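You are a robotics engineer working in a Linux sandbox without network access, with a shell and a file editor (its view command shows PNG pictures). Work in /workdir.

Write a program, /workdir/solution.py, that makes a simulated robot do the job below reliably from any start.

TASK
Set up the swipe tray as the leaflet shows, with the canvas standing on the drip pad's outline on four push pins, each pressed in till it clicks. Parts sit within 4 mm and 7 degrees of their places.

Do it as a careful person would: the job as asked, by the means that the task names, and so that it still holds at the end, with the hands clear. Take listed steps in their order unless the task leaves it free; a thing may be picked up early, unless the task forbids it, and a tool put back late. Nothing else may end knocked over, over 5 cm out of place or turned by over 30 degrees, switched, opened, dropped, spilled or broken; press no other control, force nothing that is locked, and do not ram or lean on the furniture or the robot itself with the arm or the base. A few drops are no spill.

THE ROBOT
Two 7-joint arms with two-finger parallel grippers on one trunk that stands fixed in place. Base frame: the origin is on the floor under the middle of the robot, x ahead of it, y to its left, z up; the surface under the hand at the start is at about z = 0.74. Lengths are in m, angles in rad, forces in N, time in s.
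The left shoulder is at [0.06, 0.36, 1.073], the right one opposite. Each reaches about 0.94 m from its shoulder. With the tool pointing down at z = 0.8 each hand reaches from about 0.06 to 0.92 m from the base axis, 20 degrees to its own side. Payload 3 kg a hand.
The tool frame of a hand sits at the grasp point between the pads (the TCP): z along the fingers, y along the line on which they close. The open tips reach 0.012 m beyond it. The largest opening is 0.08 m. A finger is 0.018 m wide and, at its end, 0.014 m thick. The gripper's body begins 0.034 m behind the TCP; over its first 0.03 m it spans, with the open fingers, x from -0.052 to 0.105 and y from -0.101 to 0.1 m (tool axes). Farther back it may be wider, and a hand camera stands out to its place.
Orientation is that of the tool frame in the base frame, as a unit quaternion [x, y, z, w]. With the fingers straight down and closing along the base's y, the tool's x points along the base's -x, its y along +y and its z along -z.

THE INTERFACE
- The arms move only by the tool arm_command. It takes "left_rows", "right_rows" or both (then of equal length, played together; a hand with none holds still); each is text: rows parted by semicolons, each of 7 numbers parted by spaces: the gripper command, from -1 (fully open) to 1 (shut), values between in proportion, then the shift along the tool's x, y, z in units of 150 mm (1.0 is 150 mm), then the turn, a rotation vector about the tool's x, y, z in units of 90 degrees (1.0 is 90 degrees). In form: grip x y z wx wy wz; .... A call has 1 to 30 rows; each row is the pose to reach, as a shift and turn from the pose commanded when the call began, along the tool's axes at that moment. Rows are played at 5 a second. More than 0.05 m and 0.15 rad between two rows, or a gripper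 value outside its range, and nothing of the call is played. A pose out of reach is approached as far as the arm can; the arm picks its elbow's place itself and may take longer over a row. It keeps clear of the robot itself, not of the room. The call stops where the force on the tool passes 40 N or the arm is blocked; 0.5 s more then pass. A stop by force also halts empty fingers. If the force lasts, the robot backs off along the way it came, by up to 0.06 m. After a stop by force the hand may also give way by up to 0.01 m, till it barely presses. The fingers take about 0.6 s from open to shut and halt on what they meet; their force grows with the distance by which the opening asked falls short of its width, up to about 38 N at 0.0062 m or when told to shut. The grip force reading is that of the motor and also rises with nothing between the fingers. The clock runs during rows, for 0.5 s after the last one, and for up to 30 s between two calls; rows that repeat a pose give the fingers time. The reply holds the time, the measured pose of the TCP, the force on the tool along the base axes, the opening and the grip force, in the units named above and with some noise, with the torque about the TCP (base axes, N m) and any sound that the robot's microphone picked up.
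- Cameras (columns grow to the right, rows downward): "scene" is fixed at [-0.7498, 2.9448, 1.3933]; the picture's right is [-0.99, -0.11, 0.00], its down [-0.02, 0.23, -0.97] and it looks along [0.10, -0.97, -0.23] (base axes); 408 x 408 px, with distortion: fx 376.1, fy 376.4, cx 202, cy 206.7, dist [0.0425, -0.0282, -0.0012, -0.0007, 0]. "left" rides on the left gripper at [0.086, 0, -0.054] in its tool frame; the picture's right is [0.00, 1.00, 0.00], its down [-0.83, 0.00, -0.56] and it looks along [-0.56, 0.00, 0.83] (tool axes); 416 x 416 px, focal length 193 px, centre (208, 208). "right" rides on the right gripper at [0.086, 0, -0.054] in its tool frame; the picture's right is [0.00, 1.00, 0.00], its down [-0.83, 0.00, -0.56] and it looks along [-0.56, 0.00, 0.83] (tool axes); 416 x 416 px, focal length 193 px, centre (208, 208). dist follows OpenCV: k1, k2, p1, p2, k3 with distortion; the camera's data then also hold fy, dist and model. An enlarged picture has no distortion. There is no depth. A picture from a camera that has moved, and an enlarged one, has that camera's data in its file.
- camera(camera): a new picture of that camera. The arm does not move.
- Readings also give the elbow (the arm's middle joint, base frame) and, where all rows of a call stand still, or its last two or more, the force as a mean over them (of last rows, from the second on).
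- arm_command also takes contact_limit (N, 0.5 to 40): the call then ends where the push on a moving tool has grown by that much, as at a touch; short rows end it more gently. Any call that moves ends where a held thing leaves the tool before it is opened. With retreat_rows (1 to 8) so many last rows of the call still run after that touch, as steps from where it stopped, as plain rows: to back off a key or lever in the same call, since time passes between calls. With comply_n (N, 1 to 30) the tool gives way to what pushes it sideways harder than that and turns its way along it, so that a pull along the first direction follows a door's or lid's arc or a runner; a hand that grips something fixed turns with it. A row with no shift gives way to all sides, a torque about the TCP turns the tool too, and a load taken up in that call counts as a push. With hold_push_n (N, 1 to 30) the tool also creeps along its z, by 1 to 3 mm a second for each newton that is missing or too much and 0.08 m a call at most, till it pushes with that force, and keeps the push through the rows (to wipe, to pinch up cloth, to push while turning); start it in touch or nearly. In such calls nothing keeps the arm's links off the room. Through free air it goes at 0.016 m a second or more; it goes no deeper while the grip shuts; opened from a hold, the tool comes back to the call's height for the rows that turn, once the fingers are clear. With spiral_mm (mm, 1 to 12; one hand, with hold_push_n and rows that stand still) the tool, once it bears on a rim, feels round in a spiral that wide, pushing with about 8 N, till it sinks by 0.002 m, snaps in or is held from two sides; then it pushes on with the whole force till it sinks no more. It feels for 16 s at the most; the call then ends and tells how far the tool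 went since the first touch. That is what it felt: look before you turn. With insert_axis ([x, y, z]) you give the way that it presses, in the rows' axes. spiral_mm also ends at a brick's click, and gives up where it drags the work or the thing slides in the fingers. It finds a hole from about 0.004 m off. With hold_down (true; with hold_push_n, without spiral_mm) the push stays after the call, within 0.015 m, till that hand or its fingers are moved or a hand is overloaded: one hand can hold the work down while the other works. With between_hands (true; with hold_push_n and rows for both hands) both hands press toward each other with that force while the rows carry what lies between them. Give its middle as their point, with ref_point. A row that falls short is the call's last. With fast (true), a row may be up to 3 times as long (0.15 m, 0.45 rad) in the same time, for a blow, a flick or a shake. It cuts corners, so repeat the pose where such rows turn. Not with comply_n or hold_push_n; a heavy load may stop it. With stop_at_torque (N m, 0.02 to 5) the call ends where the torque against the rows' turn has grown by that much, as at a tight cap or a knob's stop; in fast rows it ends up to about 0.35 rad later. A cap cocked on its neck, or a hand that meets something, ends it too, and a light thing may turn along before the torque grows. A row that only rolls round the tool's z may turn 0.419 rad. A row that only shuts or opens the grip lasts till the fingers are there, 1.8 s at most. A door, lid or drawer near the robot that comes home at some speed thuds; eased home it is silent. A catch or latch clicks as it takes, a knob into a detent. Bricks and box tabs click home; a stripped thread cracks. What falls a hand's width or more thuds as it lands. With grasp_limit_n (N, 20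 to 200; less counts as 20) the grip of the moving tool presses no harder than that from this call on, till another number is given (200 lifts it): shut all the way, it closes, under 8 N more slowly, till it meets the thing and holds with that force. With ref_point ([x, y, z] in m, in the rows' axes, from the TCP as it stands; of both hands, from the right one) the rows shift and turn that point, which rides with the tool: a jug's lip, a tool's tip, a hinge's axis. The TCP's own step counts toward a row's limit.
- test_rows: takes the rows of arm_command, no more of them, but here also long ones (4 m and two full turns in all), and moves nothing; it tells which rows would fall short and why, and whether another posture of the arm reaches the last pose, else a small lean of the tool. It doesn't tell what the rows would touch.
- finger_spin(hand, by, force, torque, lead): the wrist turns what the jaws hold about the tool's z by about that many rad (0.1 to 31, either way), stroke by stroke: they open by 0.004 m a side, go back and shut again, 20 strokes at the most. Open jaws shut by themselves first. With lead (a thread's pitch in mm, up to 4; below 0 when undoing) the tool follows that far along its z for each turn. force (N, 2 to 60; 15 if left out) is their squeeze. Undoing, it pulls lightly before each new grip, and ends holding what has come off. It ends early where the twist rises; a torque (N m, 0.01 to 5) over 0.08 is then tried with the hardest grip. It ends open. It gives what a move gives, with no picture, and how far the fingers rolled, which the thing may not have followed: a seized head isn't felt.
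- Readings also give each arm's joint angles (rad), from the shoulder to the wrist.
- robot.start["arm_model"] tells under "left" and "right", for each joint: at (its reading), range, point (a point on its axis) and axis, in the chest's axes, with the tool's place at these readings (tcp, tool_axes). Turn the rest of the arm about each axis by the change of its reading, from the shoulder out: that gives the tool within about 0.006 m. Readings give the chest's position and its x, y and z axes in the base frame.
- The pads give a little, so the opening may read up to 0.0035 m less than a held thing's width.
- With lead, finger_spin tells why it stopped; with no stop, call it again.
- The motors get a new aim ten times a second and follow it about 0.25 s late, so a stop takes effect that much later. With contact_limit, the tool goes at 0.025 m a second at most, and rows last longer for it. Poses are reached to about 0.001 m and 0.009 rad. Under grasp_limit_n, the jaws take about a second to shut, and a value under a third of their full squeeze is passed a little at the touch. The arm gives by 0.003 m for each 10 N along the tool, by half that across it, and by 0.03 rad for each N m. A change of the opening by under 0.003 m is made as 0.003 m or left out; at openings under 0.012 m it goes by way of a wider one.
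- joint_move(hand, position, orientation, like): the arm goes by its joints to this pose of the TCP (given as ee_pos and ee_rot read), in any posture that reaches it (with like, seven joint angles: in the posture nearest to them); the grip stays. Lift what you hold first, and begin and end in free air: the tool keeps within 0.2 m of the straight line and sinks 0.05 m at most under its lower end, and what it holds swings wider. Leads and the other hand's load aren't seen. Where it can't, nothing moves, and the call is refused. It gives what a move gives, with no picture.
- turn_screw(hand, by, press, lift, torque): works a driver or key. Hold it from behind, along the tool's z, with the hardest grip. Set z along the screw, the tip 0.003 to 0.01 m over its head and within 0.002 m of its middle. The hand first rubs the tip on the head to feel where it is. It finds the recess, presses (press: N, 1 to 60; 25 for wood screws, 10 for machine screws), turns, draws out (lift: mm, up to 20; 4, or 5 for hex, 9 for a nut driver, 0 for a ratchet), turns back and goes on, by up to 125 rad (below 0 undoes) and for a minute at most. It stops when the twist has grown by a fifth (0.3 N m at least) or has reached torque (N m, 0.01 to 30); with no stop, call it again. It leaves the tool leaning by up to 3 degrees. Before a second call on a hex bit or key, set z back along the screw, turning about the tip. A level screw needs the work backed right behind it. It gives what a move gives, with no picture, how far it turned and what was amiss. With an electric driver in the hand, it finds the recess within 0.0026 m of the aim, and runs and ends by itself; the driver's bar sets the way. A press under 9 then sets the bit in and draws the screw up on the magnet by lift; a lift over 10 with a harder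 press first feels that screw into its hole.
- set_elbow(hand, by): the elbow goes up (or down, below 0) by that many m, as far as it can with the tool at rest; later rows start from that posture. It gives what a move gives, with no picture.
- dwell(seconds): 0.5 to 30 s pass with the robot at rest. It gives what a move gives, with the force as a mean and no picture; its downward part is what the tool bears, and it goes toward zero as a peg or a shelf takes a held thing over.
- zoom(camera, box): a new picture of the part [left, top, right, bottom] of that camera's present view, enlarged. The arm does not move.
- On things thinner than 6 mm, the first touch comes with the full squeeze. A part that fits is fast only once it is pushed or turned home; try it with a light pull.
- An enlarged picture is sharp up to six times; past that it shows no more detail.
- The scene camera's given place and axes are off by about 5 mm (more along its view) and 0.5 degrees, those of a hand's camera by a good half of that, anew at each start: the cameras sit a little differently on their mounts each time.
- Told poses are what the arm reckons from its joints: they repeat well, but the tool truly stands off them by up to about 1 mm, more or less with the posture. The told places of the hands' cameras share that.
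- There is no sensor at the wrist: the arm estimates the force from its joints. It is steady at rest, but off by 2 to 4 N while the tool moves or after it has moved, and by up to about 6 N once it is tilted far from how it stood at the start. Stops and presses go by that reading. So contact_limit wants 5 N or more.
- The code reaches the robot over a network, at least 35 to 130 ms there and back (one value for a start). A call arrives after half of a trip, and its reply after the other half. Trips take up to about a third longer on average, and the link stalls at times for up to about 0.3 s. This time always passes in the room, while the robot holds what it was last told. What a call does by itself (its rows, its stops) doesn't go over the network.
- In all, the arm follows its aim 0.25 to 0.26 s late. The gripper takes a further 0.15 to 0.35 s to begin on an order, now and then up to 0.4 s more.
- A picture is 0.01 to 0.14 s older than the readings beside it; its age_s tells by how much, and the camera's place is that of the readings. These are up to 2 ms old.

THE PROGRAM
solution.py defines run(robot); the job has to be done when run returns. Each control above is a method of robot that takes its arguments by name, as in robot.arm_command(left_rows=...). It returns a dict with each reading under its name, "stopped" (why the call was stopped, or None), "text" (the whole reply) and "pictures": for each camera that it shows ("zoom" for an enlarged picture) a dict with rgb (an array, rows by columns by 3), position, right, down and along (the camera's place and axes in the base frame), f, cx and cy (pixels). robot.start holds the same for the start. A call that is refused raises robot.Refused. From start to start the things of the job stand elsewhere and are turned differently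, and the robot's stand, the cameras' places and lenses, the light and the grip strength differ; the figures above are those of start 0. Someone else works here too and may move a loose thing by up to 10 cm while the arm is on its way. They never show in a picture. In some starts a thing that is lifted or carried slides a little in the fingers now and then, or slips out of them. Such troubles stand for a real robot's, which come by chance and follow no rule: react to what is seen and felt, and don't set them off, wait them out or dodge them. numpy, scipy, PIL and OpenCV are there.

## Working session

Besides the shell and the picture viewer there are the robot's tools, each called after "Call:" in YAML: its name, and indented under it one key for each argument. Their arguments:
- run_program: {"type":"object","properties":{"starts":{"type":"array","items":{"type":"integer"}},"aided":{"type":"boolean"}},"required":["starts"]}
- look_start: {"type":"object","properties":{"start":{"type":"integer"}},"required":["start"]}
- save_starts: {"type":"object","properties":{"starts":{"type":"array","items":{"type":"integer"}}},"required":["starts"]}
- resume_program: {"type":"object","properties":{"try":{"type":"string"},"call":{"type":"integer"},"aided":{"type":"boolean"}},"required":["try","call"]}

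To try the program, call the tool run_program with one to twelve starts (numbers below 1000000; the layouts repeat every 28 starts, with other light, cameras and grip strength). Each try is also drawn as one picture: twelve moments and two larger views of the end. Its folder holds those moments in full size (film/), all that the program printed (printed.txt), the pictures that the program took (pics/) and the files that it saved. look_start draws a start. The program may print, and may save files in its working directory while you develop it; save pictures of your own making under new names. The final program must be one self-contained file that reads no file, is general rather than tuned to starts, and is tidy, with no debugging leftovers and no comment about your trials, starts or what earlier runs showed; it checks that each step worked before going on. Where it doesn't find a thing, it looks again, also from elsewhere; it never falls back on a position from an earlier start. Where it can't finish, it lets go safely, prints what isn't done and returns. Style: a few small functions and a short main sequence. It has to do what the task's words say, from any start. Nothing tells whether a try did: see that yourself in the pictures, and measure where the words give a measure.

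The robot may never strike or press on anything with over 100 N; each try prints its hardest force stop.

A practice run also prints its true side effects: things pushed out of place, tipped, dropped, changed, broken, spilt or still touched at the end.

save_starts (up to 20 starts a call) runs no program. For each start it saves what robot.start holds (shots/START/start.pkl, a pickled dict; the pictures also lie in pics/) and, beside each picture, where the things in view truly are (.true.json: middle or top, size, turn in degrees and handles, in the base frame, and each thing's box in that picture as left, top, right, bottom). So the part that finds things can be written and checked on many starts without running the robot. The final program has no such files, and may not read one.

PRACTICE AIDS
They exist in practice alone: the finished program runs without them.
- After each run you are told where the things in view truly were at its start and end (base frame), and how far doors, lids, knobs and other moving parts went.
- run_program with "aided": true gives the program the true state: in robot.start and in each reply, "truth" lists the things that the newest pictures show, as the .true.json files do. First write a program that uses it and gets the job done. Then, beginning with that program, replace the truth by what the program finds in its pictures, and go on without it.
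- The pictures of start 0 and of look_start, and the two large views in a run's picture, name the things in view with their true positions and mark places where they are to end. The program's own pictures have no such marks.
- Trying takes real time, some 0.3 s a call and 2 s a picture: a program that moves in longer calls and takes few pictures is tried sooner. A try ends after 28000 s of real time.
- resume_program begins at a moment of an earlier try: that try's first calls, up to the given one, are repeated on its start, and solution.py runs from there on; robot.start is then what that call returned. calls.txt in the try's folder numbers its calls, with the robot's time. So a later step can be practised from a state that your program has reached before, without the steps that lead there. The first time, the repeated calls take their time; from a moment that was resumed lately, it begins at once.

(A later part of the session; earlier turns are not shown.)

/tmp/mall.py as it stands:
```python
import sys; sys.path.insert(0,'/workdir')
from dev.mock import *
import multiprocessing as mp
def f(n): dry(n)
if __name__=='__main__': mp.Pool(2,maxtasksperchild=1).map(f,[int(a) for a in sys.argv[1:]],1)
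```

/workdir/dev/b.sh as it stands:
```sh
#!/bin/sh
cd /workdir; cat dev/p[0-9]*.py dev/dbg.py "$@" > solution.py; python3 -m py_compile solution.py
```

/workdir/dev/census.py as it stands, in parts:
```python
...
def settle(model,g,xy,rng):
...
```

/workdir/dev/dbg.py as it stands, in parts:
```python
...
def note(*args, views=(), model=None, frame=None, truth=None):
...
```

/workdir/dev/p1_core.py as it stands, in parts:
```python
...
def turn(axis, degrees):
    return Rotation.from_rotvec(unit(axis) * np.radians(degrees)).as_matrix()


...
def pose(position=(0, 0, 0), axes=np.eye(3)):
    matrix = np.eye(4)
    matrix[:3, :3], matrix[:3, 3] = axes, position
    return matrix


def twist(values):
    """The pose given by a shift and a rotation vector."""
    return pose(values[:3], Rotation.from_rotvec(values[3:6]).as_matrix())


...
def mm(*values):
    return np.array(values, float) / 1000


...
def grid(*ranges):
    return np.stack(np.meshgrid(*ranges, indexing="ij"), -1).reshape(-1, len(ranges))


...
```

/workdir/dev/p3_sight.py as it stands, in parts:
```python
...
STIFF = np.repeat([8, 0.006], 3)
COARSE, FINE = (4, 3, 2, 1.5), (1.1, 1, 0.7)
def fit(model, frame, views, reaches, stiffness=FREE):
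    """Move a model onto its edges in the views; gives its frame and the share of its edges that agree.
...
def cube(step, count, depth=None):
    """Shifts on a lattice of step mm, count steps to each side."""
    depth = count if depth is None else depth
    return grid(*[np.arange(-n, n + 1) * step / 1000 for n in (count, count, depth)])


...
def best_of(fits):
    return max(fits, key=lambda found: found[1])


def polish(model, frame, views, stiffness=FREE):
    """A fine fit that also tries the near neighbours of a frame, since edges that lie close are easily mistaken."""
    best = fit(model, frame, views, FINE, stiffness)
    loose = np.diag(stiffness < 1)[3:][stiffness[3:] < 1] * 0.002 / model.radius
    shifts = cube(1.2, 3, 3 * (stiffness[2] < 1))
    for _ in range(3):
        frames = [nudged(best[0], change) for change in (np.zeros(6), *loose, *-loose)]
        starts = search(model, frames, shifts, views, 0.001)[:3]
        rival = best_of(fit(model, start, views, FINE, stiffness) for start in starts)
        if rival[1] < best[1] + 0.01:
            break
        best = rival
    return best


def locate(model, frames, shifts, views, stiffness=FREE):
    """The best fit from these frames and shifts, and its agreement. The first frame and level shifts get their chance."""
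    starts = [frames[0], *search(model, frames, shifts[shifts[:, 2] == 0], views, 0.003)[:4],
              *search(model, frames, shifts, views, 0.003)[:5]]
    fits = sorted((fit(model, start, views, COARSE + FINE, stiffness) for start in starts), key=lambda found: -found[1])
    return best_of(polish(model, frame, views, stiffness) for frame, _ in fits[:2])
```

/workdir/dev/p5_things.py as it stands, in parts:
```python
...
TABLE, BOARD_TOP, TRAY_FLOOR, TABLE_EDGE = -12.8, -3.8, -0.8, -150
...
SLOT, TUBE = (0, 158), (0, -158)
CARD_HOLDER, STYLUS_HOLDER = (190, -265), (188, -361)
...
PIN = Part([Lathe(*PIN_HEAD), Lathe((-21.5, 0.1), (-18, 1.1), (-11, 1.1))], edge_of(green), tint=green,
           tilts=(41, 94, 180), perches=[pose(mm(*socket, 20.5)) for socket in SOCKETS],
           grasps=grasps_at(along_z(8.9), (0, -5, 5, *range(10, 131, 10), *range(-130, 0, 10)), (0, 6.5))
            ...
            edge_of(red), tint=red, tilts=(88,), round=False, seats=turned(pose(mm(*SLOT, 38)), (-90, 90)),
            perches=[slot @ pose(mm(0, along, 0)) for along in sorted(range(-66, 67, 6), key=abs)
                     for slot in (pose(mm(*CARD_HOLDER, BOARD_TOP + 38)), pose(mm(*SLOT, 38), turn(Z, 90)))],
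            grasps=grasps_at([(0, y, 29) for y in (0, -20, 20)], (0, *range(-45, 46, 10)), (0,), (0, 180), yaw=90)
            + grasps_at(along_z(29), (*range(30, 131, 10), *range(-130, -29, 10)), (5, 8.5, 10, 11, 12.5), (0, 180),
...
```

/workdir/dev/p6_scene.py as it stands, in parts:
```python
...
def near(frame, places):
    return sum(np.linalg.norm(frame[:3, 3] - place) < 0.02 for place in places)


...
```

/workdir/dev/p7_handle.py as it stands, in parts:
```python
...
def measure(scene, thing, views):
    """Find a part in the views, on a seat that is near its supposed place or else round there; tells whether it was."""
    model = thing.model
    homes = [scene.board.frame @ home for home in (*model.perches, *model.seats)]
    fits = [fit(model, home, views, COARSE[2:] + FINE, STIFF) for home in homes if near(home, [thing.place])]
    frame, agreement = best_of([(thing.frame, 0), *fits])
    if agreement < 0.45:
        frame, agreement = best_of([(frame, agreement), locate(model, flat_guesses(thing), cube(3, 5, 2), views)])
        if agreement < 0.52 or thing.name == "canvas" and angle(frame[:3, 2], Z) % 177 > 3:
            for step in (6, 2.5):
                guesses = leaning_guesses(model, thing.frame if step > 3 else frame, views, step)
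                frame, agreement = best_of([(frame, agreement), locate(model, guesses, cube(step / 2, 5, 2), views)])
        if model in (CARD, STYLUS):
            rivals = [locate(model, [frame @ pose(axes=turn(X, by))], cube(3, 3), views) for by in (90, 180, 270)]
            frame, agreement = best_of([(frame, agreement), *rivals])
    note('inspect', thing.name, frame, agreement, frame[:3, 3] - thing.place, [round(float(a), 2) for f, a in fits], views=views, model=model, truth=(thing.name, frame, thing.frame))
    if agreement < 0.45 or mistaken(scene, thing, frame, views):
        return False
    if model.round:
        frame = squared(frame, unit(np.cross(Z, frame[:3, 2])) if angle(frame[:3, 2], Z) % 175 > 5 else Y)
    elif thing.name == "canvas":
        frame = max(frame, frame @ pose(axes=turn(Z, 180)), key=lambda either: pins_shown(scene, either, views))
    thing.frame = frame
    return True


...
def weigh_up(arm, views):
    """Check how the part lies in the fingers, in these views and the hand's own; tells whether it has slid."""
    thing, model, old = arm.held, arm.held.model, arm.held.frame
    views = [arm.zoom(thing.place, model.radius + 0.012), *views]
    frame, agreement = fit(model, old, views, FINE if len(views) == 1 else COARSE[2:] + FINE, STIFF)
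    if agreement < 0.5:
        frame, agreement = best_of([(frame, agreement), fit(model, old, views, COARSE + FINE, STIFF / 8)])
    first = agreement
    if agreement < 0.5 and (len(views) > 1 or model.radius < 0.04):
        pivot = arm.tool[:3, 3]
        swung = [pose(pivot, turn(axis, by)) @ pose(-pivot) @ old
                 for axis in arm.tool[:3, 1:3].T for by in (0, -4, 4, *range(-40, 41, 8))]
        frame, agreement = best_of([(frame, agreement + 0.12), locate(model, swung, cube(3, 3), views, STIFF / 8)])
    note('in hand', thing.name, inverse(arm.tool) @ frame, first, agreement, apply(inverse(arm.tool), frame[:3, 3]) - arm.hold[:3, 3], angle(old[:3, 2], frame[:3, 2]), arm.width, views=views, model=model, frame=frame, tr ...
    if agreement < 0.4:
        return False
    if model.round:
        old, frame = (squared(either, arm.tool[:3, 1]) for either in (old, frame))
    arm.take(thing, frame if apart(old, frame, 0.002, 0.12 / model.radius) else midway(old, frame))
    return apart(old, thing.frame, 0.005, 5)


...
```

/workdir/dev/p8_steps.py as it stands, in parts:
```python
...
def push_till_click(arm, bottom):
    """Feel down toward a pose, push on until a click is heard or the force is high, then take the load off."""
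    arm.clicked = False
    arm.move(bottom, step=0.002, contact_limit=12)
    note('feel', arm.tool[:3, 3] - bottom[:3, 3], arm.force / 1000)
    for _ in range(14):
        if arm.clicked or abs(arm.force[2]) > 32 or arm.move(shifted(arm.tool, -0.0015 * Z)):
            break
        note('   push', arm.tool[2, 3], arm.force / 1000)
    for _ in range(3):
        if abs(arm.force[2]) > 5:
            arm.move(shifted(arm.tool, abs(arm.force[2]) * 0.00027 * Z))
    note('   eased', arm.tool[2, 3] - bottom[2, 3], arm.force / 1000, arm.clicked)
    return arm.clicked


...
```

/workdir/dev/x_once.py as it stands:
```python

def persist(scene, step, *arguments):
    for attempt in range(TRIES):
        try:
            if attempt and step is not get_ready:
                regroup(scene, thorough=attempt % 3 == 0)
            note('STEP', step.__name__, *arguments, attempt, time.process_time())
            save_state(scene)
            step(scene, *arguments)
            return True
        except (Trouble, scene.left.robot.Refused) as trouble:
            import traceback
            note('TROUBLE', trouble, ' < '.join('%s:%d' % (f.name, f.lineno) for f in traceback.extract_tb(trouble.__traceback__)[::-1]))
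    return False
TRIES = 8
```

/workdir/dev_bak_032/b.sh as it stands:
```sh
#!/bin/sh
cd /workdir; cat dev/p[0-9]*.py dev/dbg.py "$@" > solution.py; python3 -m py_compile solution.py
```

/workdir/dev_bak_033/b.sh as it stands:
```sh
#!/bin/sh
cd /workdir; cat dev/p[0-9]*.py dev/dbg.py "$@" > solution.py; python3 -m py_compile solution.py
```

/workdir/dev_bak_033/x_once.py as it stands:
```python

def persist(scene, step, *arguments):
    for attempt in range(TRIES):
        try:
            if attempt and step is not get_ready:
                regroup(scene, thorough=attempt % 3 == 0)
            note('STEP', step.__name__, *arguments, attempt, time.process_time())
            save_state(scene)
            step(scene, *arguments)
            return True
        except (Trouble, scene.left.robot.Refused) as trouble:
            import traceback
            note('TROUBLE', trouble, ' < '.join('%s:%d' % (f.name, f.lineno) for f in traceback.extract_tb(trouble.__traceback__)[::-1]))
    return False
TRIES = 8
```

```bash
cd /workdir && python3 - <<'E'
from dev.ed import *
rep('p3_sight.py','''def polish(model''','''def settle(model, frame, views):
    """A fit close to a frame: a stiff one, or one that leaves room to lean."""
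    return best_of([fit(model, frame, views, COARSE[2:] + FINE, STIFF), fit(model, frame, views, COARSE + FINE, STIFF / 8)])


def polish(model''')
rep('p7_handle.py','fits = [fit(model, home, views, COARSE[2:] + FINE, STIFF) for home in homes if near(home, [thing.place])]','fits = [settle(model, home, views) for home in homes if near(home, [thing.place])]')
rep('p5_things.py','''            perches=[slot @ pose(mm(0, along, 0)) for along in sorted(range(-66, 67, 6), key=abs)
                     for slot in (pose(mm(*CARD_HOLDER, BOARD_TOP + 38)), pose(mm(*SLOT, 38), turn(Z, 90)))],
''','''            perches=[pose(mm(*CARD_HOLDER, BOARD_TOP + 38) + mm(0, along, 0)) for along in sorted(range(-66, 67, 6), key=abs)],
''')
rep('p5_things.py','tilts=(41, 94, 180)','tilts=(43.5, 94, 180)')
rep('p8_steps.py','''if arm.clicked or abs(arm.force[2]) > 32 or arm.move''','''if abs(arm.force[2]) > (24 if arm.clicked else 32) or arm.move''')
rep('p8_steps.py','"""Feel down toward a pose, push on until a click is heard or the force is high, then take the load off."""','"""Feel down toward a pose, push on firmly, and harder as long as no click is heard, then take the load off."""')
sub('p7_handle.py','''        pivot = arm.tool[:3, 3]
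''','''    note('in hand\'''','''        frame, agreement = best_of([(frame, agreement + 0.12), *swung_fits(arm, views)])
''')
rep('p7_handle.py','''def weigh_up(arm, views):''','''def swung_fits(arm, views):
    """Fits of the held part that allow for its having swung in the fingers."""
    for roll in (0, -8, 8):
        spins = np.r_[grid((roll,), (0, -4, 4, *range(-48, 49, 8)), (0,)), grid((roll,), (0,), range(-40, 41, 8))]
        frames = [arm.tool @ twist(np.r_[0, 0, 0, np.radians(spin)]) @ arm.hold for spin in spins]
        yield locate(arm.held.model, frames, cube(3, 3), views, STIFF / 30)


def weigh_up(arm, views):''')
E
sed -n '/^def swung_fits/,/^# ---/p' dev/p7_handle.py; cat /tmp/h1.py | head -50
```

```text
def swung_fits(arm, views):
    """Fits of the held part that allow for its having swung in the fingers."""
    for roll in (0, -8, 8):
        spins = np.r_[grid((roll,), (0, -4, 4, *range(-48, 49, 8)), (0,)), grid((roll,), (0,), range(-40, 41, 8))]
        frames = [arm.tool @ twist(np.r_[0, 0, 0, np.radians(spin)]) @ arm.hold for spin in spins]
        yield locate(arm.held.model, frames, cube(3, 3), views, STIFF / 30)


def weigh_up(arm, views):
    """Check how the part lies in the fingers, in these views and the hand's own; tells whether it has slid."""
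    thing, model, old = arm.held, arm.held.model, arm.held.frame
    views = [arm.zoom(thing.place, model.radius + 0.012), *views]
    frame, agreement = fit(model, old, views, FINE if len(views) == 1 else COARSE[2:] + FINE, STIFF)
    if agreement < 0.5:
        frame, agreement = best_of([(frame, agreement), fit(model, old, views, COARSE + FINE, STIFF / 8)])
    first = agreement
    if agreement < 0.5 and (len(views) > 1 or model.radius < 0.04):
        frame, agreement = best_of([(frame, agreement + 0.12), *swung_fits(arm, views)])
    note('in hand', thing.name, inverse(arm.tool) @ frame, first, agreement, apply(inverse(arm.tool), frame[:3, 3]) - arm.hold[:3, 3], angle(old[:3, 2], frame[:3, 2]), arm.width, views=views, model=model, frame=frame, truth=(thing.name, frame, old))
    if agreement < 0.4:
        return False
    if model.round:
        old, frame = (squared(either, arm.tool[:3, 1]) for either in (old, frame))
    arm.take(thing, frame if apart(old, frame, 0.002, 0.12 / model.radius) else midway(old, frame))
    return apart(old, thing.frame, 0.005, 5)


# ---------------------------------------------------------------- picking and placing
import sys; sys.path.insert(0,'/workdir')
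from dev.st import *
import re
cases=[]
for r in sorted(glob.glob('runs/02[4-9]*')+glob.glob('runs/03*')):
    for l in open(r+'/log.txt'):
        m=re.match(r'c\d+ in hand (.*?) \[.*?\] (\S+) (\S+) \[.*#(\d+)$',l.strip())
        if m and float(m.group(2))<0.5 and m.group(1) not in('canvas',): cases.append((r[5:],int(m.group(4)),m.group(1)))
print(len(cases))
CAM=pose(mm(86,0,-54),np.column_stack([[0,1,0],[-.829,0,-.559],[-.559,0,.829]]))
def err(d,name,f):
    key=name.replace(' pot',' paint pot'); c=[t for t in d['truth'][0] if key in t['name'] and 'holder' not in t['name']]
    if not c: return None
    mid=apply(f,[0,0,-0.005*(name=='pin')]); t=min(c,key=lambda t:np.linalg.norm(np.array(t['centre'])-mid))
    return '%4.1f/%3.0f'%(np.linalg.norm(mid-t['centre'])*1000,angle(f[:3,2],Z)-t.get('tilt',0))
for run,k,name in cases[int(sys.argv[1])::2]:
    d=stored(run,k); m=d['model']; v=d['views']; new,old=d['frames']
    if m is None: m=POTS[name]
    tool=v[0].told@inverse(CAM); pivot=tool[:3,3]
    f0,a0=best_of([fit(m,old,v,FINE,STIFF),fit(m,old,v,COARSE+FINE,STIFF/8)])
    if a0>=0.5: continue
    out=[]
    for S in (STIFF/8,STIFF/40):
        fits=[(f0,a0+0.12)]
        for roll in (0,-8,8):
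            spins=np.r_[grid((roll,),(0,-4,4,*range(-48,49,8)),(0,)),grid((roll,),(0,),range(-40,41,8))]
            swung=[tool@twist(np.r_[0,0,0,np.radians(s)])@inverse(tool)@old for s in spins]
            fits.append(locate(m,swung,cube(3,3),v,S))
        f,a=best_of(fits); out+=[err(d,name,f),round(float(a),2)]
    print(run,k,name,d['args'][3:5],'old',err(d,name,old),'was',err(d,name,new),out,flush=True)
```

```bash
cd /workdir && dev/b.sh dev/x_once.py && python3 /tmp/mall.py 3 4 2>&1 | grep -v '^\[' | tail -5
```

```text
3 ok 295 96s canl8 pinl2 pinl2 pinl2 pinl4 pinl2 pinl2 pinl2 pinl2 pinl2 canl8 whir4 copr4 tear2 navr4 yelr4 carr4 styr2
4 ok 325 107s canl8 pinl2 pinl2 pinl4 pinl2 pinl4 pinl2 pinl4 pinl4 pinl2 pinl4 canl8 whir4 copr4 tear4 navr4 umbr4 yelr4 carr4 styr2
```

Call:
run_program:
  starts: [108,109,110,111,112,113,114,115,116,117]
  aided: true

```text
start 108: the program ran to its end; ended at 1045 s after 640 calls; force stops 0; side effects: none; picture: runs/034_start108/film.png
truly, at the start (base frame, m): small blank canvas middle [0.482, 0.235, 0.757], turned 75.0 degrees; white paint pot middle [0.64, -0.345, 0.771], turned -90.0 degrees; copper paint pot middle [0.534, -0.404, 0.771], turned 75.0 degrees; teal paint pot middle [0.628, -0.467, 0.771], turned -121.0 degrees; navy paint pot middle [0.458, -0.322, 0.771], turned 21.0 degrees; umber paint pot middle [0.527, -0.544, 0.761], turned -172.0 degrees; yellow paint pot middle [0.433, -0.441, 0.771], turned -163.0 degrees; swipe card middle [0.717, -0.35, 0.787], turned 0.0 degrees; dotting stylus middle [0.714, -0.446, 0.814], turned -90.0 degrees; giant push pin middle [0.78, 0.255, 0.756], turned 8.0 degrees; giant push pin middle [0.685, 0.174, 0.761], turned 74.0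 degrees; giant push pin middle [0.626, 0.241, 0.761], turned -136.0 degrees; giant push pin middle [0.731, 0.341, 0.752], turned 105.0 degrees; swipe tray middle [0.57, -0.085, 0.773], turned -90.0 degrees; swipe board middle [0.585, -0.085, 0.767], turned -90.0 degrees; swipe tray leaflet middle [0.88, -0.047, 0.873], turned -87.0 degrees
truly, at the end (base frame, m): small blank canvas middle [0.528, -0.086, 0.785], turned 90.0 degrees; white paint pot middle [0.67, 0.064, 0.775], turned -105.0 degrees; copper paint pot middle [0.671, 0.005, 0.775], turned 60.0 degrees; teal paint pot middle [0.671, -0.057, 0.775], turned -136.0 degrees; navy paint pot middle [0.672, -0.115, 0.775], turned -8.0 degrees; umber paint pot middle [0.672, -0.176, 0.775], turned 93.0 degrees; yellow paint pot middle [0.672, -0.236, 0.775], turned -163.0 degrees; swipe card middle [0.528, 0.073, 0.791], turned 90.0 degrees; dotting stylus middle [0.528, -0.242, 0.818], turned -104.0 degrees; giant push pin middle [0.589, -0.172, 0.769], turned 90.0 degrees; giant push pin middle [0.467, -0.172, 0.77], turned 106.0 degrees; giant push pin middle [0.588, 0.001, 0.77], turned 46.0 degrees; giant push pin middle [0.466, 0.001, 0.769], turned -18.0 degrees
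The swipe tray is set up.

start 109: the program ran to its end; ended at 1193 s after 667 calls; force stops 0; side effects: none; picture: runs/034_start109/film.png
truly, at the start (base frame, m): small blank canvas middle [0.467, 0.333, 0.757], turned 149.0 degrees; white paint pot middle [0.477, -0.492, 0.761], turned 47.0 degrees; copper paint pot middle [0.505, -0.295, 0.771], turned -90.0 degrees; teal paint pot middle [0.588, -0.491, 0.761], turned -4.0 degrees; navy paint pot middle [0.42, -0.295, 0.771], turned -90.0 degrees; umber paint pot middle [0.601, -0.289, 0.771], turned 156.0 degrees; yellow paint pot middle [0.54, -0.381, 0.771], turned 176.0 degrees; swipe card middle [0.667, -0.3, 0.787], turned 0.0 degrees; dotting stylus middle [0.664, -0.396, 0.814], turned -90.0 degrees; giant push pin middle [0.689, 0.302, 0.761], turned 0.0 degrees; giant push pin middle [0.689, 0.131, 0.761], turned -3.0 degrees; giant push pin middle [0.672, 0.232, 0.761], turned -101.0 degrees; giant push pin middle [0.641, 0.175, 0.762], turned -115.0 degrees; swipe tray middle [0.52, -0.035, 0.773], turned -90.0 degrees; swipe board middle [0.535, -0.035, 0.767], turned -90.0 degrees; swipe tray leaflet middle [0.866, -0.047, 0.873], turned -75.0 degrees
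truly, at the end (base frame, m): small blank canvas middle [0.477, -0.037, 0.785], turned 90.0 degrees; white paint pot middle [0.621, 0.114, 0.775], turned -56.0 degrees; copper paint pot middle [0.621, 0.054, 0.775], turned -120.0 degrees; teal paint pot middle [0.621, -0.007, 0.775], turned 175.0 degrees; navy paint pot middle [0.62, -0.066, 0.775], turned -119.0 degrees; umber paint pot middle [0.621, -0.126, 0.775], turned 126.0 degrees; yellow paint pot middle [0.621, -0.186, 0.775], turned 176.0 degrees; swipe card middle [0.478, 0.123, 0.791], turned 89.0 degrees; dotting stylus middle [0.479, -0.193, 0.818], turned -58.0 degrees; giant push pin middle [0.538, -0.123, 0.77], turned 74.0 degrees; giant push pin middle [0.416, -0.124, 0.769], turned 59.0 degrees; giant push pin middle [0.416, 0.049, 0.769], turned -46.0 degrees; giant push pin middle [0.538, 0.05, 0.769], turned 15.0 degrees
The swipe tray is set up.

start 110: the program ran to its end; ended at 1067 s after 627 calls; force stops 0; side effects: none; picture: runs/034_start110/film.png
truly, at the start (base frame, m): small blank canvas middle [0.49, 0.27, 0.757], turned 0.0 degrees; white paint pot middle [0.59, -0.295, 0.771], turned -90.0 degrees; copper paint pot middle [0.51, -0.375, 0.771], turned 68.0 degrees; teal paint pot middle [0.64, -0.494, 0.761], turned 174.0 degrees; navy paint pot middle [0.427, -0.28, 0.771], turned 95.0 degrees; umber paint pot middle [0.507, -0.495, 0.762], turned 160.0 degrees; yellow paint pot middle [0.426, -0.44, 0.771], turned 132.0 degrees; swipe card middle [0.667, -0.3, 0.787], turned 0.0 degrees; dotting stylus middle [0.664, -0.396, 0.814], turned -90.0 degrees; giant push pin middle [0.734, 0.345, 0.752], turned -30.0 degrees; giant push pin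 middle [0.683, 0.196, 0.761], turned 180.0 degrees; giant push pin middle [0.716, 0.302, 0.756], turned 48.0 degrees; giant push pin middle [0.505, 0.444, 0.752], turned -19.0 degrees; swipe tray middle [0.52, -0.035, 0.773], turned -90.0 degrees; swipe board middle [0.535, -0.035, 0.767], turned -90.0 degrees; swipe tray leaflet middle [0.847, -0.012, 0.873], turned -88.0 degrees
truly, at the end (base frame, m): small blank canvas middle [0.477, -0.037, 0.785], turned 90.0 degrees; white paint pot middle [0.621, 0.115, 0.775], turned -120.0 degrees; copper paint pot middle [0.622, 0.054, 0.775], turned 38.0 degrees; teal paint pot middle [0.621, -0.007, 0.775], turned -4.0 degrees; navy paint pot middle [0.62, -0.066, 0.775], turned 80.0 degrees; umber paint pot middle [0.62, -0.126, 0.775], turned -22.0 degrees; yellow paint pot middle [0.622, -0.186, 0.775], turned 148.0 degrees; swipe card middle [0.478, 0.123, 0.791], turned 90.0 degrees; dotting stylus middle [0.477, -0.192, 0.818], turned -58.0 degrees; giant push pin middle [0.416, 0.05, 0.769], turned 159.0 degrees; giant push pin middle [0.538, -0.123, 0.769], turned -31.0 degrees; giant push pin middle [0.538, 0.05, 0.77], turned 44.0 degrees; giant push pin middle [0.416, -0.123, 0.77], turned -118.0 degrees
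The swipe tray is set up.

start 111: the program ran to its end; ended at 1464 s after 795 calls; force stops 1, the hardest at 44 N; side effects: none; picture: runs/034_start111/film.png
truly, at the start (base frame, m): small blank canvas middle [0.511, 0.255, 0.757], turned 91.0 degrees; white paint pot middle [0.59, -0.345, 0.771], turned -90.0 degrees; copper paint pot middle [0.494, -0.35, 0.771], turned -78.0 degrees; teal paint pot middle [0.581, -0.465, 0.771], turned -141.0 degrees; navy paint pot middle [0.413, -0.367, 0.771], turned -131.0 degrees; umber paint pot middle [0.505, -0.44, 0.771], turned -90.0 degrees; yellow paint pot middle [0.414, -0.547, 0.762], turned -170.0 degrees; swipe card middle [0.667, -0.35, 0.787], turned 0.0 degrees; dotting stylus middle [0.664, -0.446, 0.814], turned -90.0 degrees; giant push pin middle [0.625, 0.205, 0.762], turned -153.0 degrees; giant push pin middle [0.783, 0.196, 0.752], turned 38.0 degrees; giant push pin middle [0.677, 0.221, 0.761], turned 42.0 degrees; giant push pin middle [0.645, 0.149, 0.768], turned -90.0 degrees; swipe tray leaflet middle [0.863, -0.048, 0.873], turned -82.0 degrees; swipe tray middle [0.52, -0.085, 0.773], turned -90.0 degrees; swipe board middle [0.535, -0.085, 0.767], turned -90.0 degrees
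truly, at the end (base frame, m): small blank canvas middle [0.421, -0.064, 0.785], turned 83.0 degrees; white paint pot middle [0.582, 0.068, 0.775], turned -85.0 degrees; copper paint pot middle [0.574, 0.008, 0.775], turned -100.0 degrees; teal paint pot middle [0.567, -0.05, 0.775], turned 178.0 degrees; navy paint pot middle [0.559, -0.111, 0.775], turned -153.0 degrees; umber paint pot middle [0.552, -0.17, 0.775], turned -112.0 degrees; yellow paint pot middle [0.545, -0.23, 0.775], turned 48.0 degrees; swipe card middle [0.44, 0.095, 0.791], turned 83.0 degrees; dotting stylus middle [0.401, -0.221, 0.818], turned -42.0 degrees; giant push pin middle [0.471, -0.157, 0.77], turned 143.0 degrees; giant push pin middle [0.35, -0.142, 0.769], turned -24.0 degrees; giant push pin middle [0.492, 0.015, 0.769], turned 129.0 degrees; giant push pin middle [0.371, 0.03, 0.77], turned -97.0 degrees
The swipe tray is set up.

start 112: the program ran to its end; ended at 1146 s after 683 calls; force stops 0; side effects: none; picture: runs/034_start112/film.png
truly, at the start (base frame, m): small blank canvas middle [0.49, 0.27, 0.757], turned 0.0 degrees; white paint pot middle [0.516, -0.283, 0.771], turned 25.0 degrees; copper paint pot middle [0.749, -0.365, 0.761], turned 46.0 degrees; teal paint pot middle [0.608, -0.362, 0.771], turned -77.0 degrees; navy paint pot middle [0.398, -0.299, 0.771], turned -76.0 degrees; umber paint pot middle [0.519, -0.419, 0.771], turned 114.0 degrees; yellow paint pot middle [0.398, -0.486, 0.761], turned -161.0 degrees; swipe card middle [0.667, -0.3, 0.787], turned 0.0 degrees; dotting stylus middle [0.665, -0.396, 0.814], turned -90.0 degrees; giant push pin middle [0.512, 0.399, 0.752], turned 14.0 degrees; giant push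 pin middle [0.652, 0.423, 0.752], turned 70.0 degrees; giant push pin middle [0.671, 0.253, 0.761], turned -122.0 degrees; giant push pin middle [0.719, 0.332, 0.756], turned -25.0 degrees; swipe tray leaflet middle [0.869, -0.048, 0.873], turned -91.0 degrees; swipe board middle [0.535, -0.035, 0.767], turned -90.0 degrees; swipe tray middle [0.52, -0.035, 0.773], turned -90.0 degrees
truly, at the end (base frame, m): small blank canvas middle [0.478, -0.035, 0.785], turned 91.0 degrees; white paint pot middle [0.622, 0.115, 0.775], turned 13.0 degrees; copper paint pot middle [0.622, 0.054, 0.775], turned 146.0 degrees; teal paint pot middle [0.622, -0.006, 0.775], turned -34.0 degrees; navy paint pot middle [0.621, -0.066, 0.775], turned -136.0 degrees; umber paint pot middle [0.621, -0.125, 0.775], turned 100.0 degrees; yellow paint pot middle [0.621, -0.186, 0.775], turned 56.0 degrees; swipe card middle [0.478, 0.122, 0.791], turned 90.0 degrees; dotting stylus middle [0.478, -0.192, 0.818], turned -60.0 degrees; giant push pin middle [0.418, -0.122, 0.769], turned 75.0 degrees; giant push pin middle [0.538, 0.052, 0.769], turned 48.0 degrees; giant push pin middle [0.416, 0.051, 0.77], turned 15.0 degrees; giant push pin middle [0.54, -0.12, 0.77], turned 121.0 degrees
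The swipe tray is set up.

start 113: the program ran to its end; ended at 1245 s after 681 calls; force stops 0; side effects: none; picture: runs/034_start113/film.png
truly, at the start (base frame, m): small blank canvas middle [0.387, 0.26, 0.757], turned -76.0 degrees; white paint pot middle [0.293, -0.519, 0.762], turned 129.0 degrees; copper paint pot middle [0.405, -0.345, 0.771], turned -90.0 degrees; teal paint pot middle [0.51, -0.419, 0.771], turned 140.0 degrees; navy paint pot middle [0.321, -0.335, 0.771], turned 22.0 degrees; umber paint pot middle [0.413, -0.457, 0.771], turned 25.0 degrees; yellow paint pot middle [0.516, -0.54, 0.761], turned -176.0 degrees; swipe card middle [0.567, -0.35, 0.787], turned 0.0 degrees; dotting stylus middle [0.564, -0.446, 0.814], turned -90.0 degrees; giant push pin middle [0.609, 0.352, 0.756], turned 61.0 degrees; giant push pin middle [0.545, 0.243, 0.768], turned -90.0 degrees; giant push pin middle [0.662, 0.154, 0.752], turned 118.0 degrees; giant push pin middle [0.508, 0.365, 0.756], turned 116.0 degrees; swipe tray leaflet middle [0.76, -0.135, 0.873], turned -87.0 degrees; swipe board middle [0.435, -0.085, 0.767], turned -90.0 degrees; swipe tray middle [0.42, -0.085, 0.773], turned -90.0 degrees
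truly, at the end (base frame, m): small blank canvas middle [0.378, -0.085, 0.785], turned -90.0 degrees; white paint pot middle [0.52, 0.065, 0.775], turned 39.0 degrees; copper paint pot middle [0.52, 0.005, 0.775], turned -91.0 degrees; teal paint pot middle [0.521, -0.056, 0.775], turned -160.0 degrees; navy paint pot middle [0.52, -0.116, 0.775], turned -38.0 degrees; umber paint pot middle [0.521, -0.175, 0.775], turned 25.0 degrees; yellow paint pot middle [0.52, -0.236, 0.775], turned 12.0 degrees; swipe card middle [0.378, 0.07, 0.791], turned 90.0 degrees; dotting stylus middle [0.378, -0.246, 0.818], turned -45.0 degrees; giant push pin middle [0.439, 0.001, 0.769], turned 135.0 degrees; giant push pin middle [0.317, 0.001, 0.769], turned -90.0 degrees; giant push pin middle [0.317, -0.172, 0.769], turned 46.0 degrees; giant push pin middle [0.439, -0.172, 0.769], turned 150.0 degrees
The swipe tray is set up.

start 114: the program ran to its end; ended at 1201 s after 704 calls; force stops 0; side effects: none; picture: runs/034_start114/film.png
truly, at the start (base frame, m): small blank canvas middle [0.43, 0.257, 0.757], turned 177.0 degrees; white paint pot middle [0.553, -0.274, 0.771], turned -72.0 degrees; copper paint pot middle [0.455, -0.295, 0.771], turned -90.0 degrees; teal paint pot middle [0.512, -0.364, 0.771], turned -172.0 degrees; navy paint pot middle [0.37, -0.295, 0.771], turned -90.0 degrees; umber paint pot middle [0.501, -0.496, 0.761], turned 174.0 degrees; yellow paint pot middle [0.423, -0.397, 0.771], turned 106.0 degrees; swipe card middle [0.617, -0.3, 0.787], turned 0.0 degrees; dotting stylus middle [0.614, -0.396, 0.814], turned -90.0 degrees; giant push pin middle [0.701, 0.261, 0.752], turned 10.0 degrees; giant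 push pin middle [0.568, 0.316, 0.761], turned -35.0 degrees; giant push pin middle [0.673, 0.021, 0.752], turned 1.0 degrees; giant push pin middle [0.633, 0.331, 0.761], turned 173.0 degrees; swipe tray leaflet middle [0.82, -0.046, 0.873], turned -92.0 degrees; swipe tray middle [0.47, -0.035, 0.773], turned -90.0 degrees; swipe board middle [0.485, -0.035, 0.767], turned -90.0 degrees
truly, at the end (base frame, m): small blank canvas middle [0.427, -0.035, 0.786], turned 90.0 degrees; white paint pot middle [0.57, 0.115, 0.775], turned -103.0 degrees; copper paint pot middle [0.57, 0.055, 0.775], turned -117.0 degrees; teal paint pot middle [0.57, -0.005, 0.775], turned -127.0 degrees; navy paint pot middle [0.57, -0.066, 0.775], turned -150.0 degrees; umber paint pot middle [0.571, -0.126, 0.775], turned 11.0 degrees; yellow paint pot middle [0.571, -0.185, 0.775], turned 106.0 degrees; swipe card middle [0.427, 0.124, 0.791], turned 90.0 degrees; dotting stylus middle [0.427, -0.193, 0.818], turned -74.0 degrees; giant push pin middle [0.366, -0.122, 0.77], turned 135.0 degrees; giant push pin middle [0.488, -0.122, 0.769], turned -135.0 degrees; giant push pin middle [0.488, 0.051, 0.77], turned -15.0 degrees; giant push pin middle [0.366, 0.051, 0.769], turned -89.0 degrees
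The swipe tray is set up.

start 115: the program ran to its end; ended at 1003 s after 591 calls; force stops 0; side effects: none; picture: runs/034_start115/film.png
truly, at the start (base frame, m): small blank canvas middle [0.371, 0.348, 0.757], turned -100.0 degrees; white paint pot middle [0.49, -0.295, 0.771], turned -90.0 degrees; copper paint pot middle [0.485, -0.387, 0.771], turned 61.0 degrees; teal paint pot middle [0.583, -0.492, 0.761], turned 8.0 degrees; navy paint pot middle [0.388, -0.28, 0.771], turned -91.0 degrees; yellow paint pot middle [0.32, -0.339, 0.771], turned -76.0 degrees; swipe card middle [0.567, -0.3, 0.787], turned 0.0 degrees; dotting stylus middle [0.564, -0.396, 0.814], turned -90.0 degrees; giant push pin middle [0.65, 0.123, 0.752], turned 164.0 degrees; giant push pin middle [0.601, 0.412, 0.752], turned 3.0 degrees; giant push pin middle [0.477, 0.447, 0.752], turned 144.0 degrees; giant push pin middle [0.641, 0.266, 0.752], turned 23.0 degrees; swipe tray leaflet middle [0.772, -0.074, 0.873], turned -102.0 degrees; swipe board middle [0.435, -0.035, 0.767], turned -90.0 degrees; swipe tray middle [0.42, -0.035, 0.773], turned -90.0 degrees
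truly, at the end (base frame, m): small blank canvas middle [0.378, -0.036, 0.786], turned -90.0 degrees; white paint pot middle [0.52, 0.116, 0.775], turned -120.0 degrees; copper paint pot middle [0.521, 0.055, 0.775], turned 106.0 degrees; teal paint pot middle [0.521, -0.005, 0.775], turned -105.0 degrees; navy paint pot middle [0.522, -0.065, 0.775], turned -76.0 degrees; umber paint pot middle [0.521, -0.124, 0.775], turned -32.0 degrees; yellow paint pot middle [0.521, -0.186, 0.775], turned -16.0 degrees; swipe card middle [0.378, 0.121, 0.791], turned 90.0 degrees; dotting stylus middle [0.379, -0.194, 0.818], turned -61.0 degrees; giant push pin middle [0.439, -0.122, 0.769], turned 77.0 degrees; giant push pin middle [0.439, 0.051, 0.77], turned -88.0 degrees; giant push pin middle [0.317, 0.051, 0.769], turned 118.0 degrees; giant push pin middle [0.317, -0.122, 0.771], turned -45.0 degrees
The swipe tray is set up.

start 116: the program ran to its end; ended at 1097 s after 642 calls; force stops 0; side effects: none; picture: runs/034_start116/film.png
truly, at the start (base frame, m): small blank canvas middle [0.512, 0.365, 0.757], turned -177.0 degrees; white paint pot middle [0.59, -0.245, 0.771], turned -90.0 degrees; copper paint pot middle [0.515, -0.26, 0.771], turned 52.0 degrees; teal paint pot middle [0.579, -0.372, 0.771], turned 129.0 degrees; navy paint pot middle [0.431, -0.263, 0.771], turned -76.0 degrees; umber paint pot middle [0.498, -0.381, 0.771], turned 81.0 degrees; yellow paint pot middle [0.402, -0.363, 0.771], turned -163.0 degrees; swipe card middle [0.667, -0.25, 0.787], turned 0.0 degrees; dotting stylus middle [0.664, -0.346, 0.814], turned -90.0 degrees; giant push pin middle [0.516, 0.26, 0.761], turned 145.0 degrees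; giant push pin middle [0.684, 0.505, 0.752], turned -90.0 degrees; giant push pin middle [0.695, -0.01, 0.761], turned -28.0 degrees; giant push pin middle [0.72, 0.077, 0.756], turned -27.0 degrees; swipe tray middle [0.52, 0.015, 0.773], turned -90.0 degrees; swipe board middle [0.535, 0.015, 0.767], turned -90.0 degrees; swipe tray leaflet middle [0.848, -0.048, 0.873], turned -89.0 degrees
truly, at the end (base frame, m): small blank canvas middle [0.478, 0.014, 0.785], turned 90.0 degrees; white paint pot middle [0.621, 0.164, 0.775], turned -120.0 degrees; copper paint pot middle [0.622, 0.105, 0.775], turned 22.0 degrees; teal paint pot middle [0.621, 0.045, 0.775], turned 84.0 degrees; navy paint pot middle [0.621, -0.015, 0.775], turned -91.0 degrees; umber paint pot middle [0.621, -0.075, 0.775], turned 67.0 degrees; yellow paint pot middle [0.621, -0.135, 0.775], turned 167.0 degrees; swipe card middle [0.478, 0.171, 0.791], turned -90.0 degrees; dotting stylus middle [0.479, -0.142, 0.818], turned -88.0 degrees; giant push pin middle [0.416, 0.1, 0.77], turned 16.0 degrees; giant push pin middle [0.417, -0.073, 0.769], turned 0.0 degrees; giant push pin middle [0.539, -0.072, 0.77], turned 90.0 degrees; giant push pin middle [0.538, 0.101, 0.769], turned 15.0 degrees
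The swipe tray is set up.

start 117: the program ran to its end; ended at 1538 s after 866 calls; force stops 0; side effects: none; picture: runs/034_start117/film.png
truly, at the start (base frame, m): small blank canvas middle [0.488, 0.456, 0.757], turned -60.0 degrees; white paint pot middle [0.675, -0.342, 0.762], turned 175.0 degrees; copper paint pot middle [0.505, -0.145, 0.771], turned -90.0 degrees; teal paint pot middle [0.574, -0.276, 0.771], turned 31.0 degrees; navy paint pot middle [0.405, -0.155, 0.771], turned -155.0 degrees; umber paint pot middle [0.492, -0.275, 0.771], turned -23.0 degrees; yellow paint pot middle [0.396, -0.251, 0.771], turned -91.0 degrees; swipe card middle [0.667, -0.15, 0.787], turned 0.0 degrees; dotting stylus middle [0.664, -0.246, 0.814], turned -90.0 degrees; giant push pin middle [0.685, 0.391, 0.761], turned 35.0 degrees; giant push pin middle [0.645, 0.54, 0.754], turned 64.0 degrees; giant push pin middle [0.759, 0.53, 0.752], turned -118.0 degrees; giant push pin middle [0.692, 0.274, 0.761], turned -176.0 degrees; swipe tray leaflet middle [0.872, 0.094, 0.873], turned -77.0 degrees; swipe board middle [0.535, 0.115, 0.767], turned -90.0 degrees; swipe tray middle [0.52, 0.115, 0.773], turned -90.0 degrees
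truly, at the end (base frame, m): small blank canvas middle [0.476, 0.116, 0.785], turned -90.0 degrees; white paint pot middle [0.62, 0.266, 0.775], turned -125.0 degrees; copper paint pot middle [0.62, 0.206, 0.775], turned 64.0 degrees; teal paint pot middle [0.62, 0.146, 0.775], turned -55.0 degrees; navy paint pot middle [0.62, 0.086, 0.775], turned 42.0 degrees; umber paint pot middle [0.62, 0.025, 0.775], turned -38.0 degrees; yellow paint pot middle [0.62, -0.034, 0.775], turned -150.0 degrees; swipe card middle [0.476, 0.273, 0.791], turned -89.0 degrees; dotting stylus middle [0.479, -0.042, 0.818], turned -90.0 degrees; giant push pin middle [0.415, 0.029, 0.769], turned 60.0 degrees; giant push pin middle [0.415, 0.202, 0.77], turned -165.0 degrees; giant push pin middle [0.537, 0.029, 0.77], turned 179.0 degrees; giant push pin middle [0.537, 0.202, 0.77], turned -89.0 degrees
The swipe tray is set up.
```

```bash
cd /workdir; for d in runs/034*; do echo "== $d"; grep "TROUBLE\|SLIP\|REFUSED\| drag \|passed its\|carry by joints" $d/log.txt | cut -c1-220; done
```

```text
== runs/034_start108
== runs/034_start109
c436 TROUBLE the teal pot is not where it was inspect:1449 < install:1757 < put_in:1973 < persist:2130 
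== runs/034_start110
== runs/034_start111
c65 SLIP canvas [511.3 249.4 779.0 | tilt 0.1 dir 172.5 yaw -89.1] [574.1 290.3 788.4 | tilt 179.7 dir 0.5 yaw 91.0] 
c65 TROUBLE the canvas has slipped out read:607 < play:624 < carry:767 < deliver:1668 < lay_off:1728 < advance:1750 < install:1760 < lay_canvas:1772 < pin_canvas:1830 < persist:2130 
c230 TROUBLE the pin is not where it was inspect:1449 < install:1757 < pin_canvas:1836 < persist:2130 
c361 TROUBLE the pin is not to be found find:1075 < pin_canvas:1835 < persist:2130 
c674     arm_command ['stopped in row 7 (right hand): the force on the tool passed its limit '] 
c674 SLIP card [586.7 -334.0 809.8 | tilt 2.1 dir 15.9 yaw 15.4] [582.1 -314.0 838.5 | tilt 174.6 dir -97.1 yaw -74.8] 
c674 TROUBLE the card has slipped out read:607 < play:624 < carry:767 < deliver:1668 < lay_off:1728 < advance:1750 < install:1760 < put_in:1973 < persist:2130 
== runs/034_start112
c270 TROUBLE the pin cannot be put down as it is held deliver:1667 < lay_off:1728 < advance:1750 < install:1760 < pin_canvas:1836 < persist:2130 
c467 SLIP teal pot [593.9 -154.8 800.7 | tilt 0.1 dir -18.8 yaw 26.8] [593.8 -154.8 820.4 | tilt 179.8 dir 156.0 yaw -138.1] 
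c467 TROUBLE the teal pot has slipped out read:607 < play:624 < carry:767 < deliver:1668 < lay_off:1728 < advance:1750 < install:1760 < put_in:1973 < persist:2130 
== runs/034_start113
c438 TROUBLE the fingers missed the teal pot pick:1595 < advance:1749 < install:1760 < put_in:1973 < persist:2130 
== runs/034_start114
c106 TROUBLE the pin is not where it was inspect:1449 < install:1757 < pin_canvas:1836 < persist:2130 
== runs/034_start115
c11    REFUSED joint_move it found no way there; nothing moved 
c13    REFUSED joint_move it found no way there; nothing moved 
c15    REFUSED joint_move it found no way there; nothing moved 
== runs/034_start116
c503 TROUBLE something has been moved confirm:1462 < pick:1590 < advance:1749 < install:1760 < put_in:1973 < persist:2130 
== runs/034_start117
c222 SLIP pin [498.4 271.1 805.4 | tilt 15.9 dir 112.5 yaw 157.9] [497.6 273.5 813.4 | tilt 169.0 dir -106.1 yaw 156.4] 
c222 TROUBLE the pin has slipped out read:607 < play:624 < carry:767 < deliver:1668 < lay_off:1728 < advance:1750 < install:1760 < pin_canvas:1836 < persist:2130 
c449 SLIP copper pot [608.0 -44.1 801.6 | tilt 0.3 dir 60.3 yaw -23.4] [609.1 -43.8 822.2 | tilt 170.4 dir 113.5 yaw -68.3] 
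c449 TROUBLE the copper pot has slipped out read:607 < play:624 < carry:767 < deliver:1668 < lay_off:1728 < advance:1750 < install:1760 < put_in:1973 < persist:2130 
c575 TROUBLE the navy pot has met something on its way down set_down:1508 < deliver:1677 < lay_off:1728 < advance:1750 < install:1760 < put_in:1973 < persist:2130 
c580 SLIP navy pot [608.6 -4.2 1063.6 | tilt 6.9 dir -78.8 yaw 107.5] [609.0 -7.8 1085.0 | tilt 171.5 dir 133.0 yaw -72.5] 
c580 TROUBLE the navy pot has slipped out read:607 < swing:644 < travel:727 < go:699 < park:1126 < use:1130 < glance:1155 < spot_board:1174 < follow_board:1183 < regroup:1995 < persist:2127 
```

```bash
cd /workdir && grep -h "eased" runs/034*/log.txt | cut -c1-120 | head -50; grep -c "inspect pin" runs/034*/log.txt; grep -c "gripped left pin\|gripped right pin" runs/034*/log.txt
```

```text
c111    eased -0.0003096 [1.6, -1.0, 2.1] True 
c186    eased -0.0005733 [0.8, -1.5, 5.4] False 
c208    eased 0.0014 [1.1, -3.7, 3.8] True 
c263    eased -0.0002947 [0.9, -1.8, 2.0] True 
c330    eased 0.0004681 [1.1, -1.6, 4.5] True 
c120    eased 0.0002047 [2.1, 1.0, 4.6] True 
c192    eased 0.0005048 [0.4, -3.9, 3.5] True 
c267    eased -3.333e-06 [0.6, -0.8, 4.1] True 
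c323    eased 0.0007854 [1.0, -2.3, 3.3] True 
c114    eased 0.0007349 [0.6, -4.3, 4.9] True 
c174    eased 8.204e-05 [0.5, -2.2, 4.0] True 
c242    eased 1.423e-05 [0.5, -3.8, 4.1] True 
c311    eased -0.0008001 [-0.3, -2.2, 3.0] True 
c139    eased 0.0005991 [3.4, -1.5, 4.0] True 
c199    eased -0.0008376 [2.5, 0.5, 5.7] True 
c355    eased 0.0003247 [1.8, 1.5, 2.4] True 
c453    eased 0.001013 [3.0, -0.9, 1.6] True 
c124    eased -0.0001001 [2.6, 0.5, 3.7] True 
c177    eased 0.0008298 [1.4, -1.4, 1.2] True 
c249    eased 0.0004728 [3.2, -1.4, 4.5] True 
c343    eased 0.000483 [1.8, -0.1, 4.6] True 
c111    eased 0.0002634 [2.4, -2.5, 4.3] True 
c169    eased 0.0008767 [0.7, -2.4, 3.7] True 
c241    eased 0.001558 [1.5, -1.6, 3.1] True 
c316    eased 0.0002647 [2.0, -3.7, 4.3] True 
c192    eased 0.001062 [2.2, -4.4, 3.8] True 
c249    eased 0.00106 [3.4, -2.9, 4.8] True 
c320    eased 0.0009647 [2.0, -1.7, 1.6] True 
c395    eased -7.479e-05 [2.5, -4.4, 4.9] True 
c118    eased 0.001603 [2.2, -1.4, 4.6] True 
c174    eased 0.002594 [1.4, -2.7, 2.2] True 
c228    eased 0.002629 [0.2, -2.5, 3.3] True 
c282    eased 0.0008488 [0.9, -0.4, 0.2] True 
c115    eased -0.0002286 [2.2, 2.1, 1.6] True 
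c168    eased -2.974e-05 [1.4, 0.1, 2.9] True 
c238    eased -0.0008281 [0.6, 0.9, 2.2] True 
c310    eased 0.000314 [3.1, 0.0, 4.6] True 
c112    eased 0.001001 [3.4, -1.5, 3.0] True 
c169    eased -0.001773 [1.0, -0.3, 3.7] True 
c289    eased -0.001119 [1.8, -1.6, 2.8] True 
c340    eased 0.0005685 [2.7, -1.5, 4.6] True 
runs/034_start108/log.txt:10
runs/034_start109/log.txt:10
runs/034_start110/log.txt:10
runs/034_start111/log.txt:19
runs/034_start112/log.txt:11
runs/034_start113/log.txt:9
runs/034_start114/log.txt:14
runs/034_start115/log.txt:8
runs/034_start116/log.txt:11
runs/034_start117/log.txt:11
runs/034_start108/log.txt:10
runs/034_start109/log.txt:10
runs/034_start110/log.txt:10
runs/034_start111/log.txt:9
runs/034_start112/log.txt:10
runs/034_start113/log.txt:9
runs/034_start114/log.txt:13
runs/034_start115/log.txt:8
runs/034_start116/log.txt:10
runs/034_start117/log.txt:11
```

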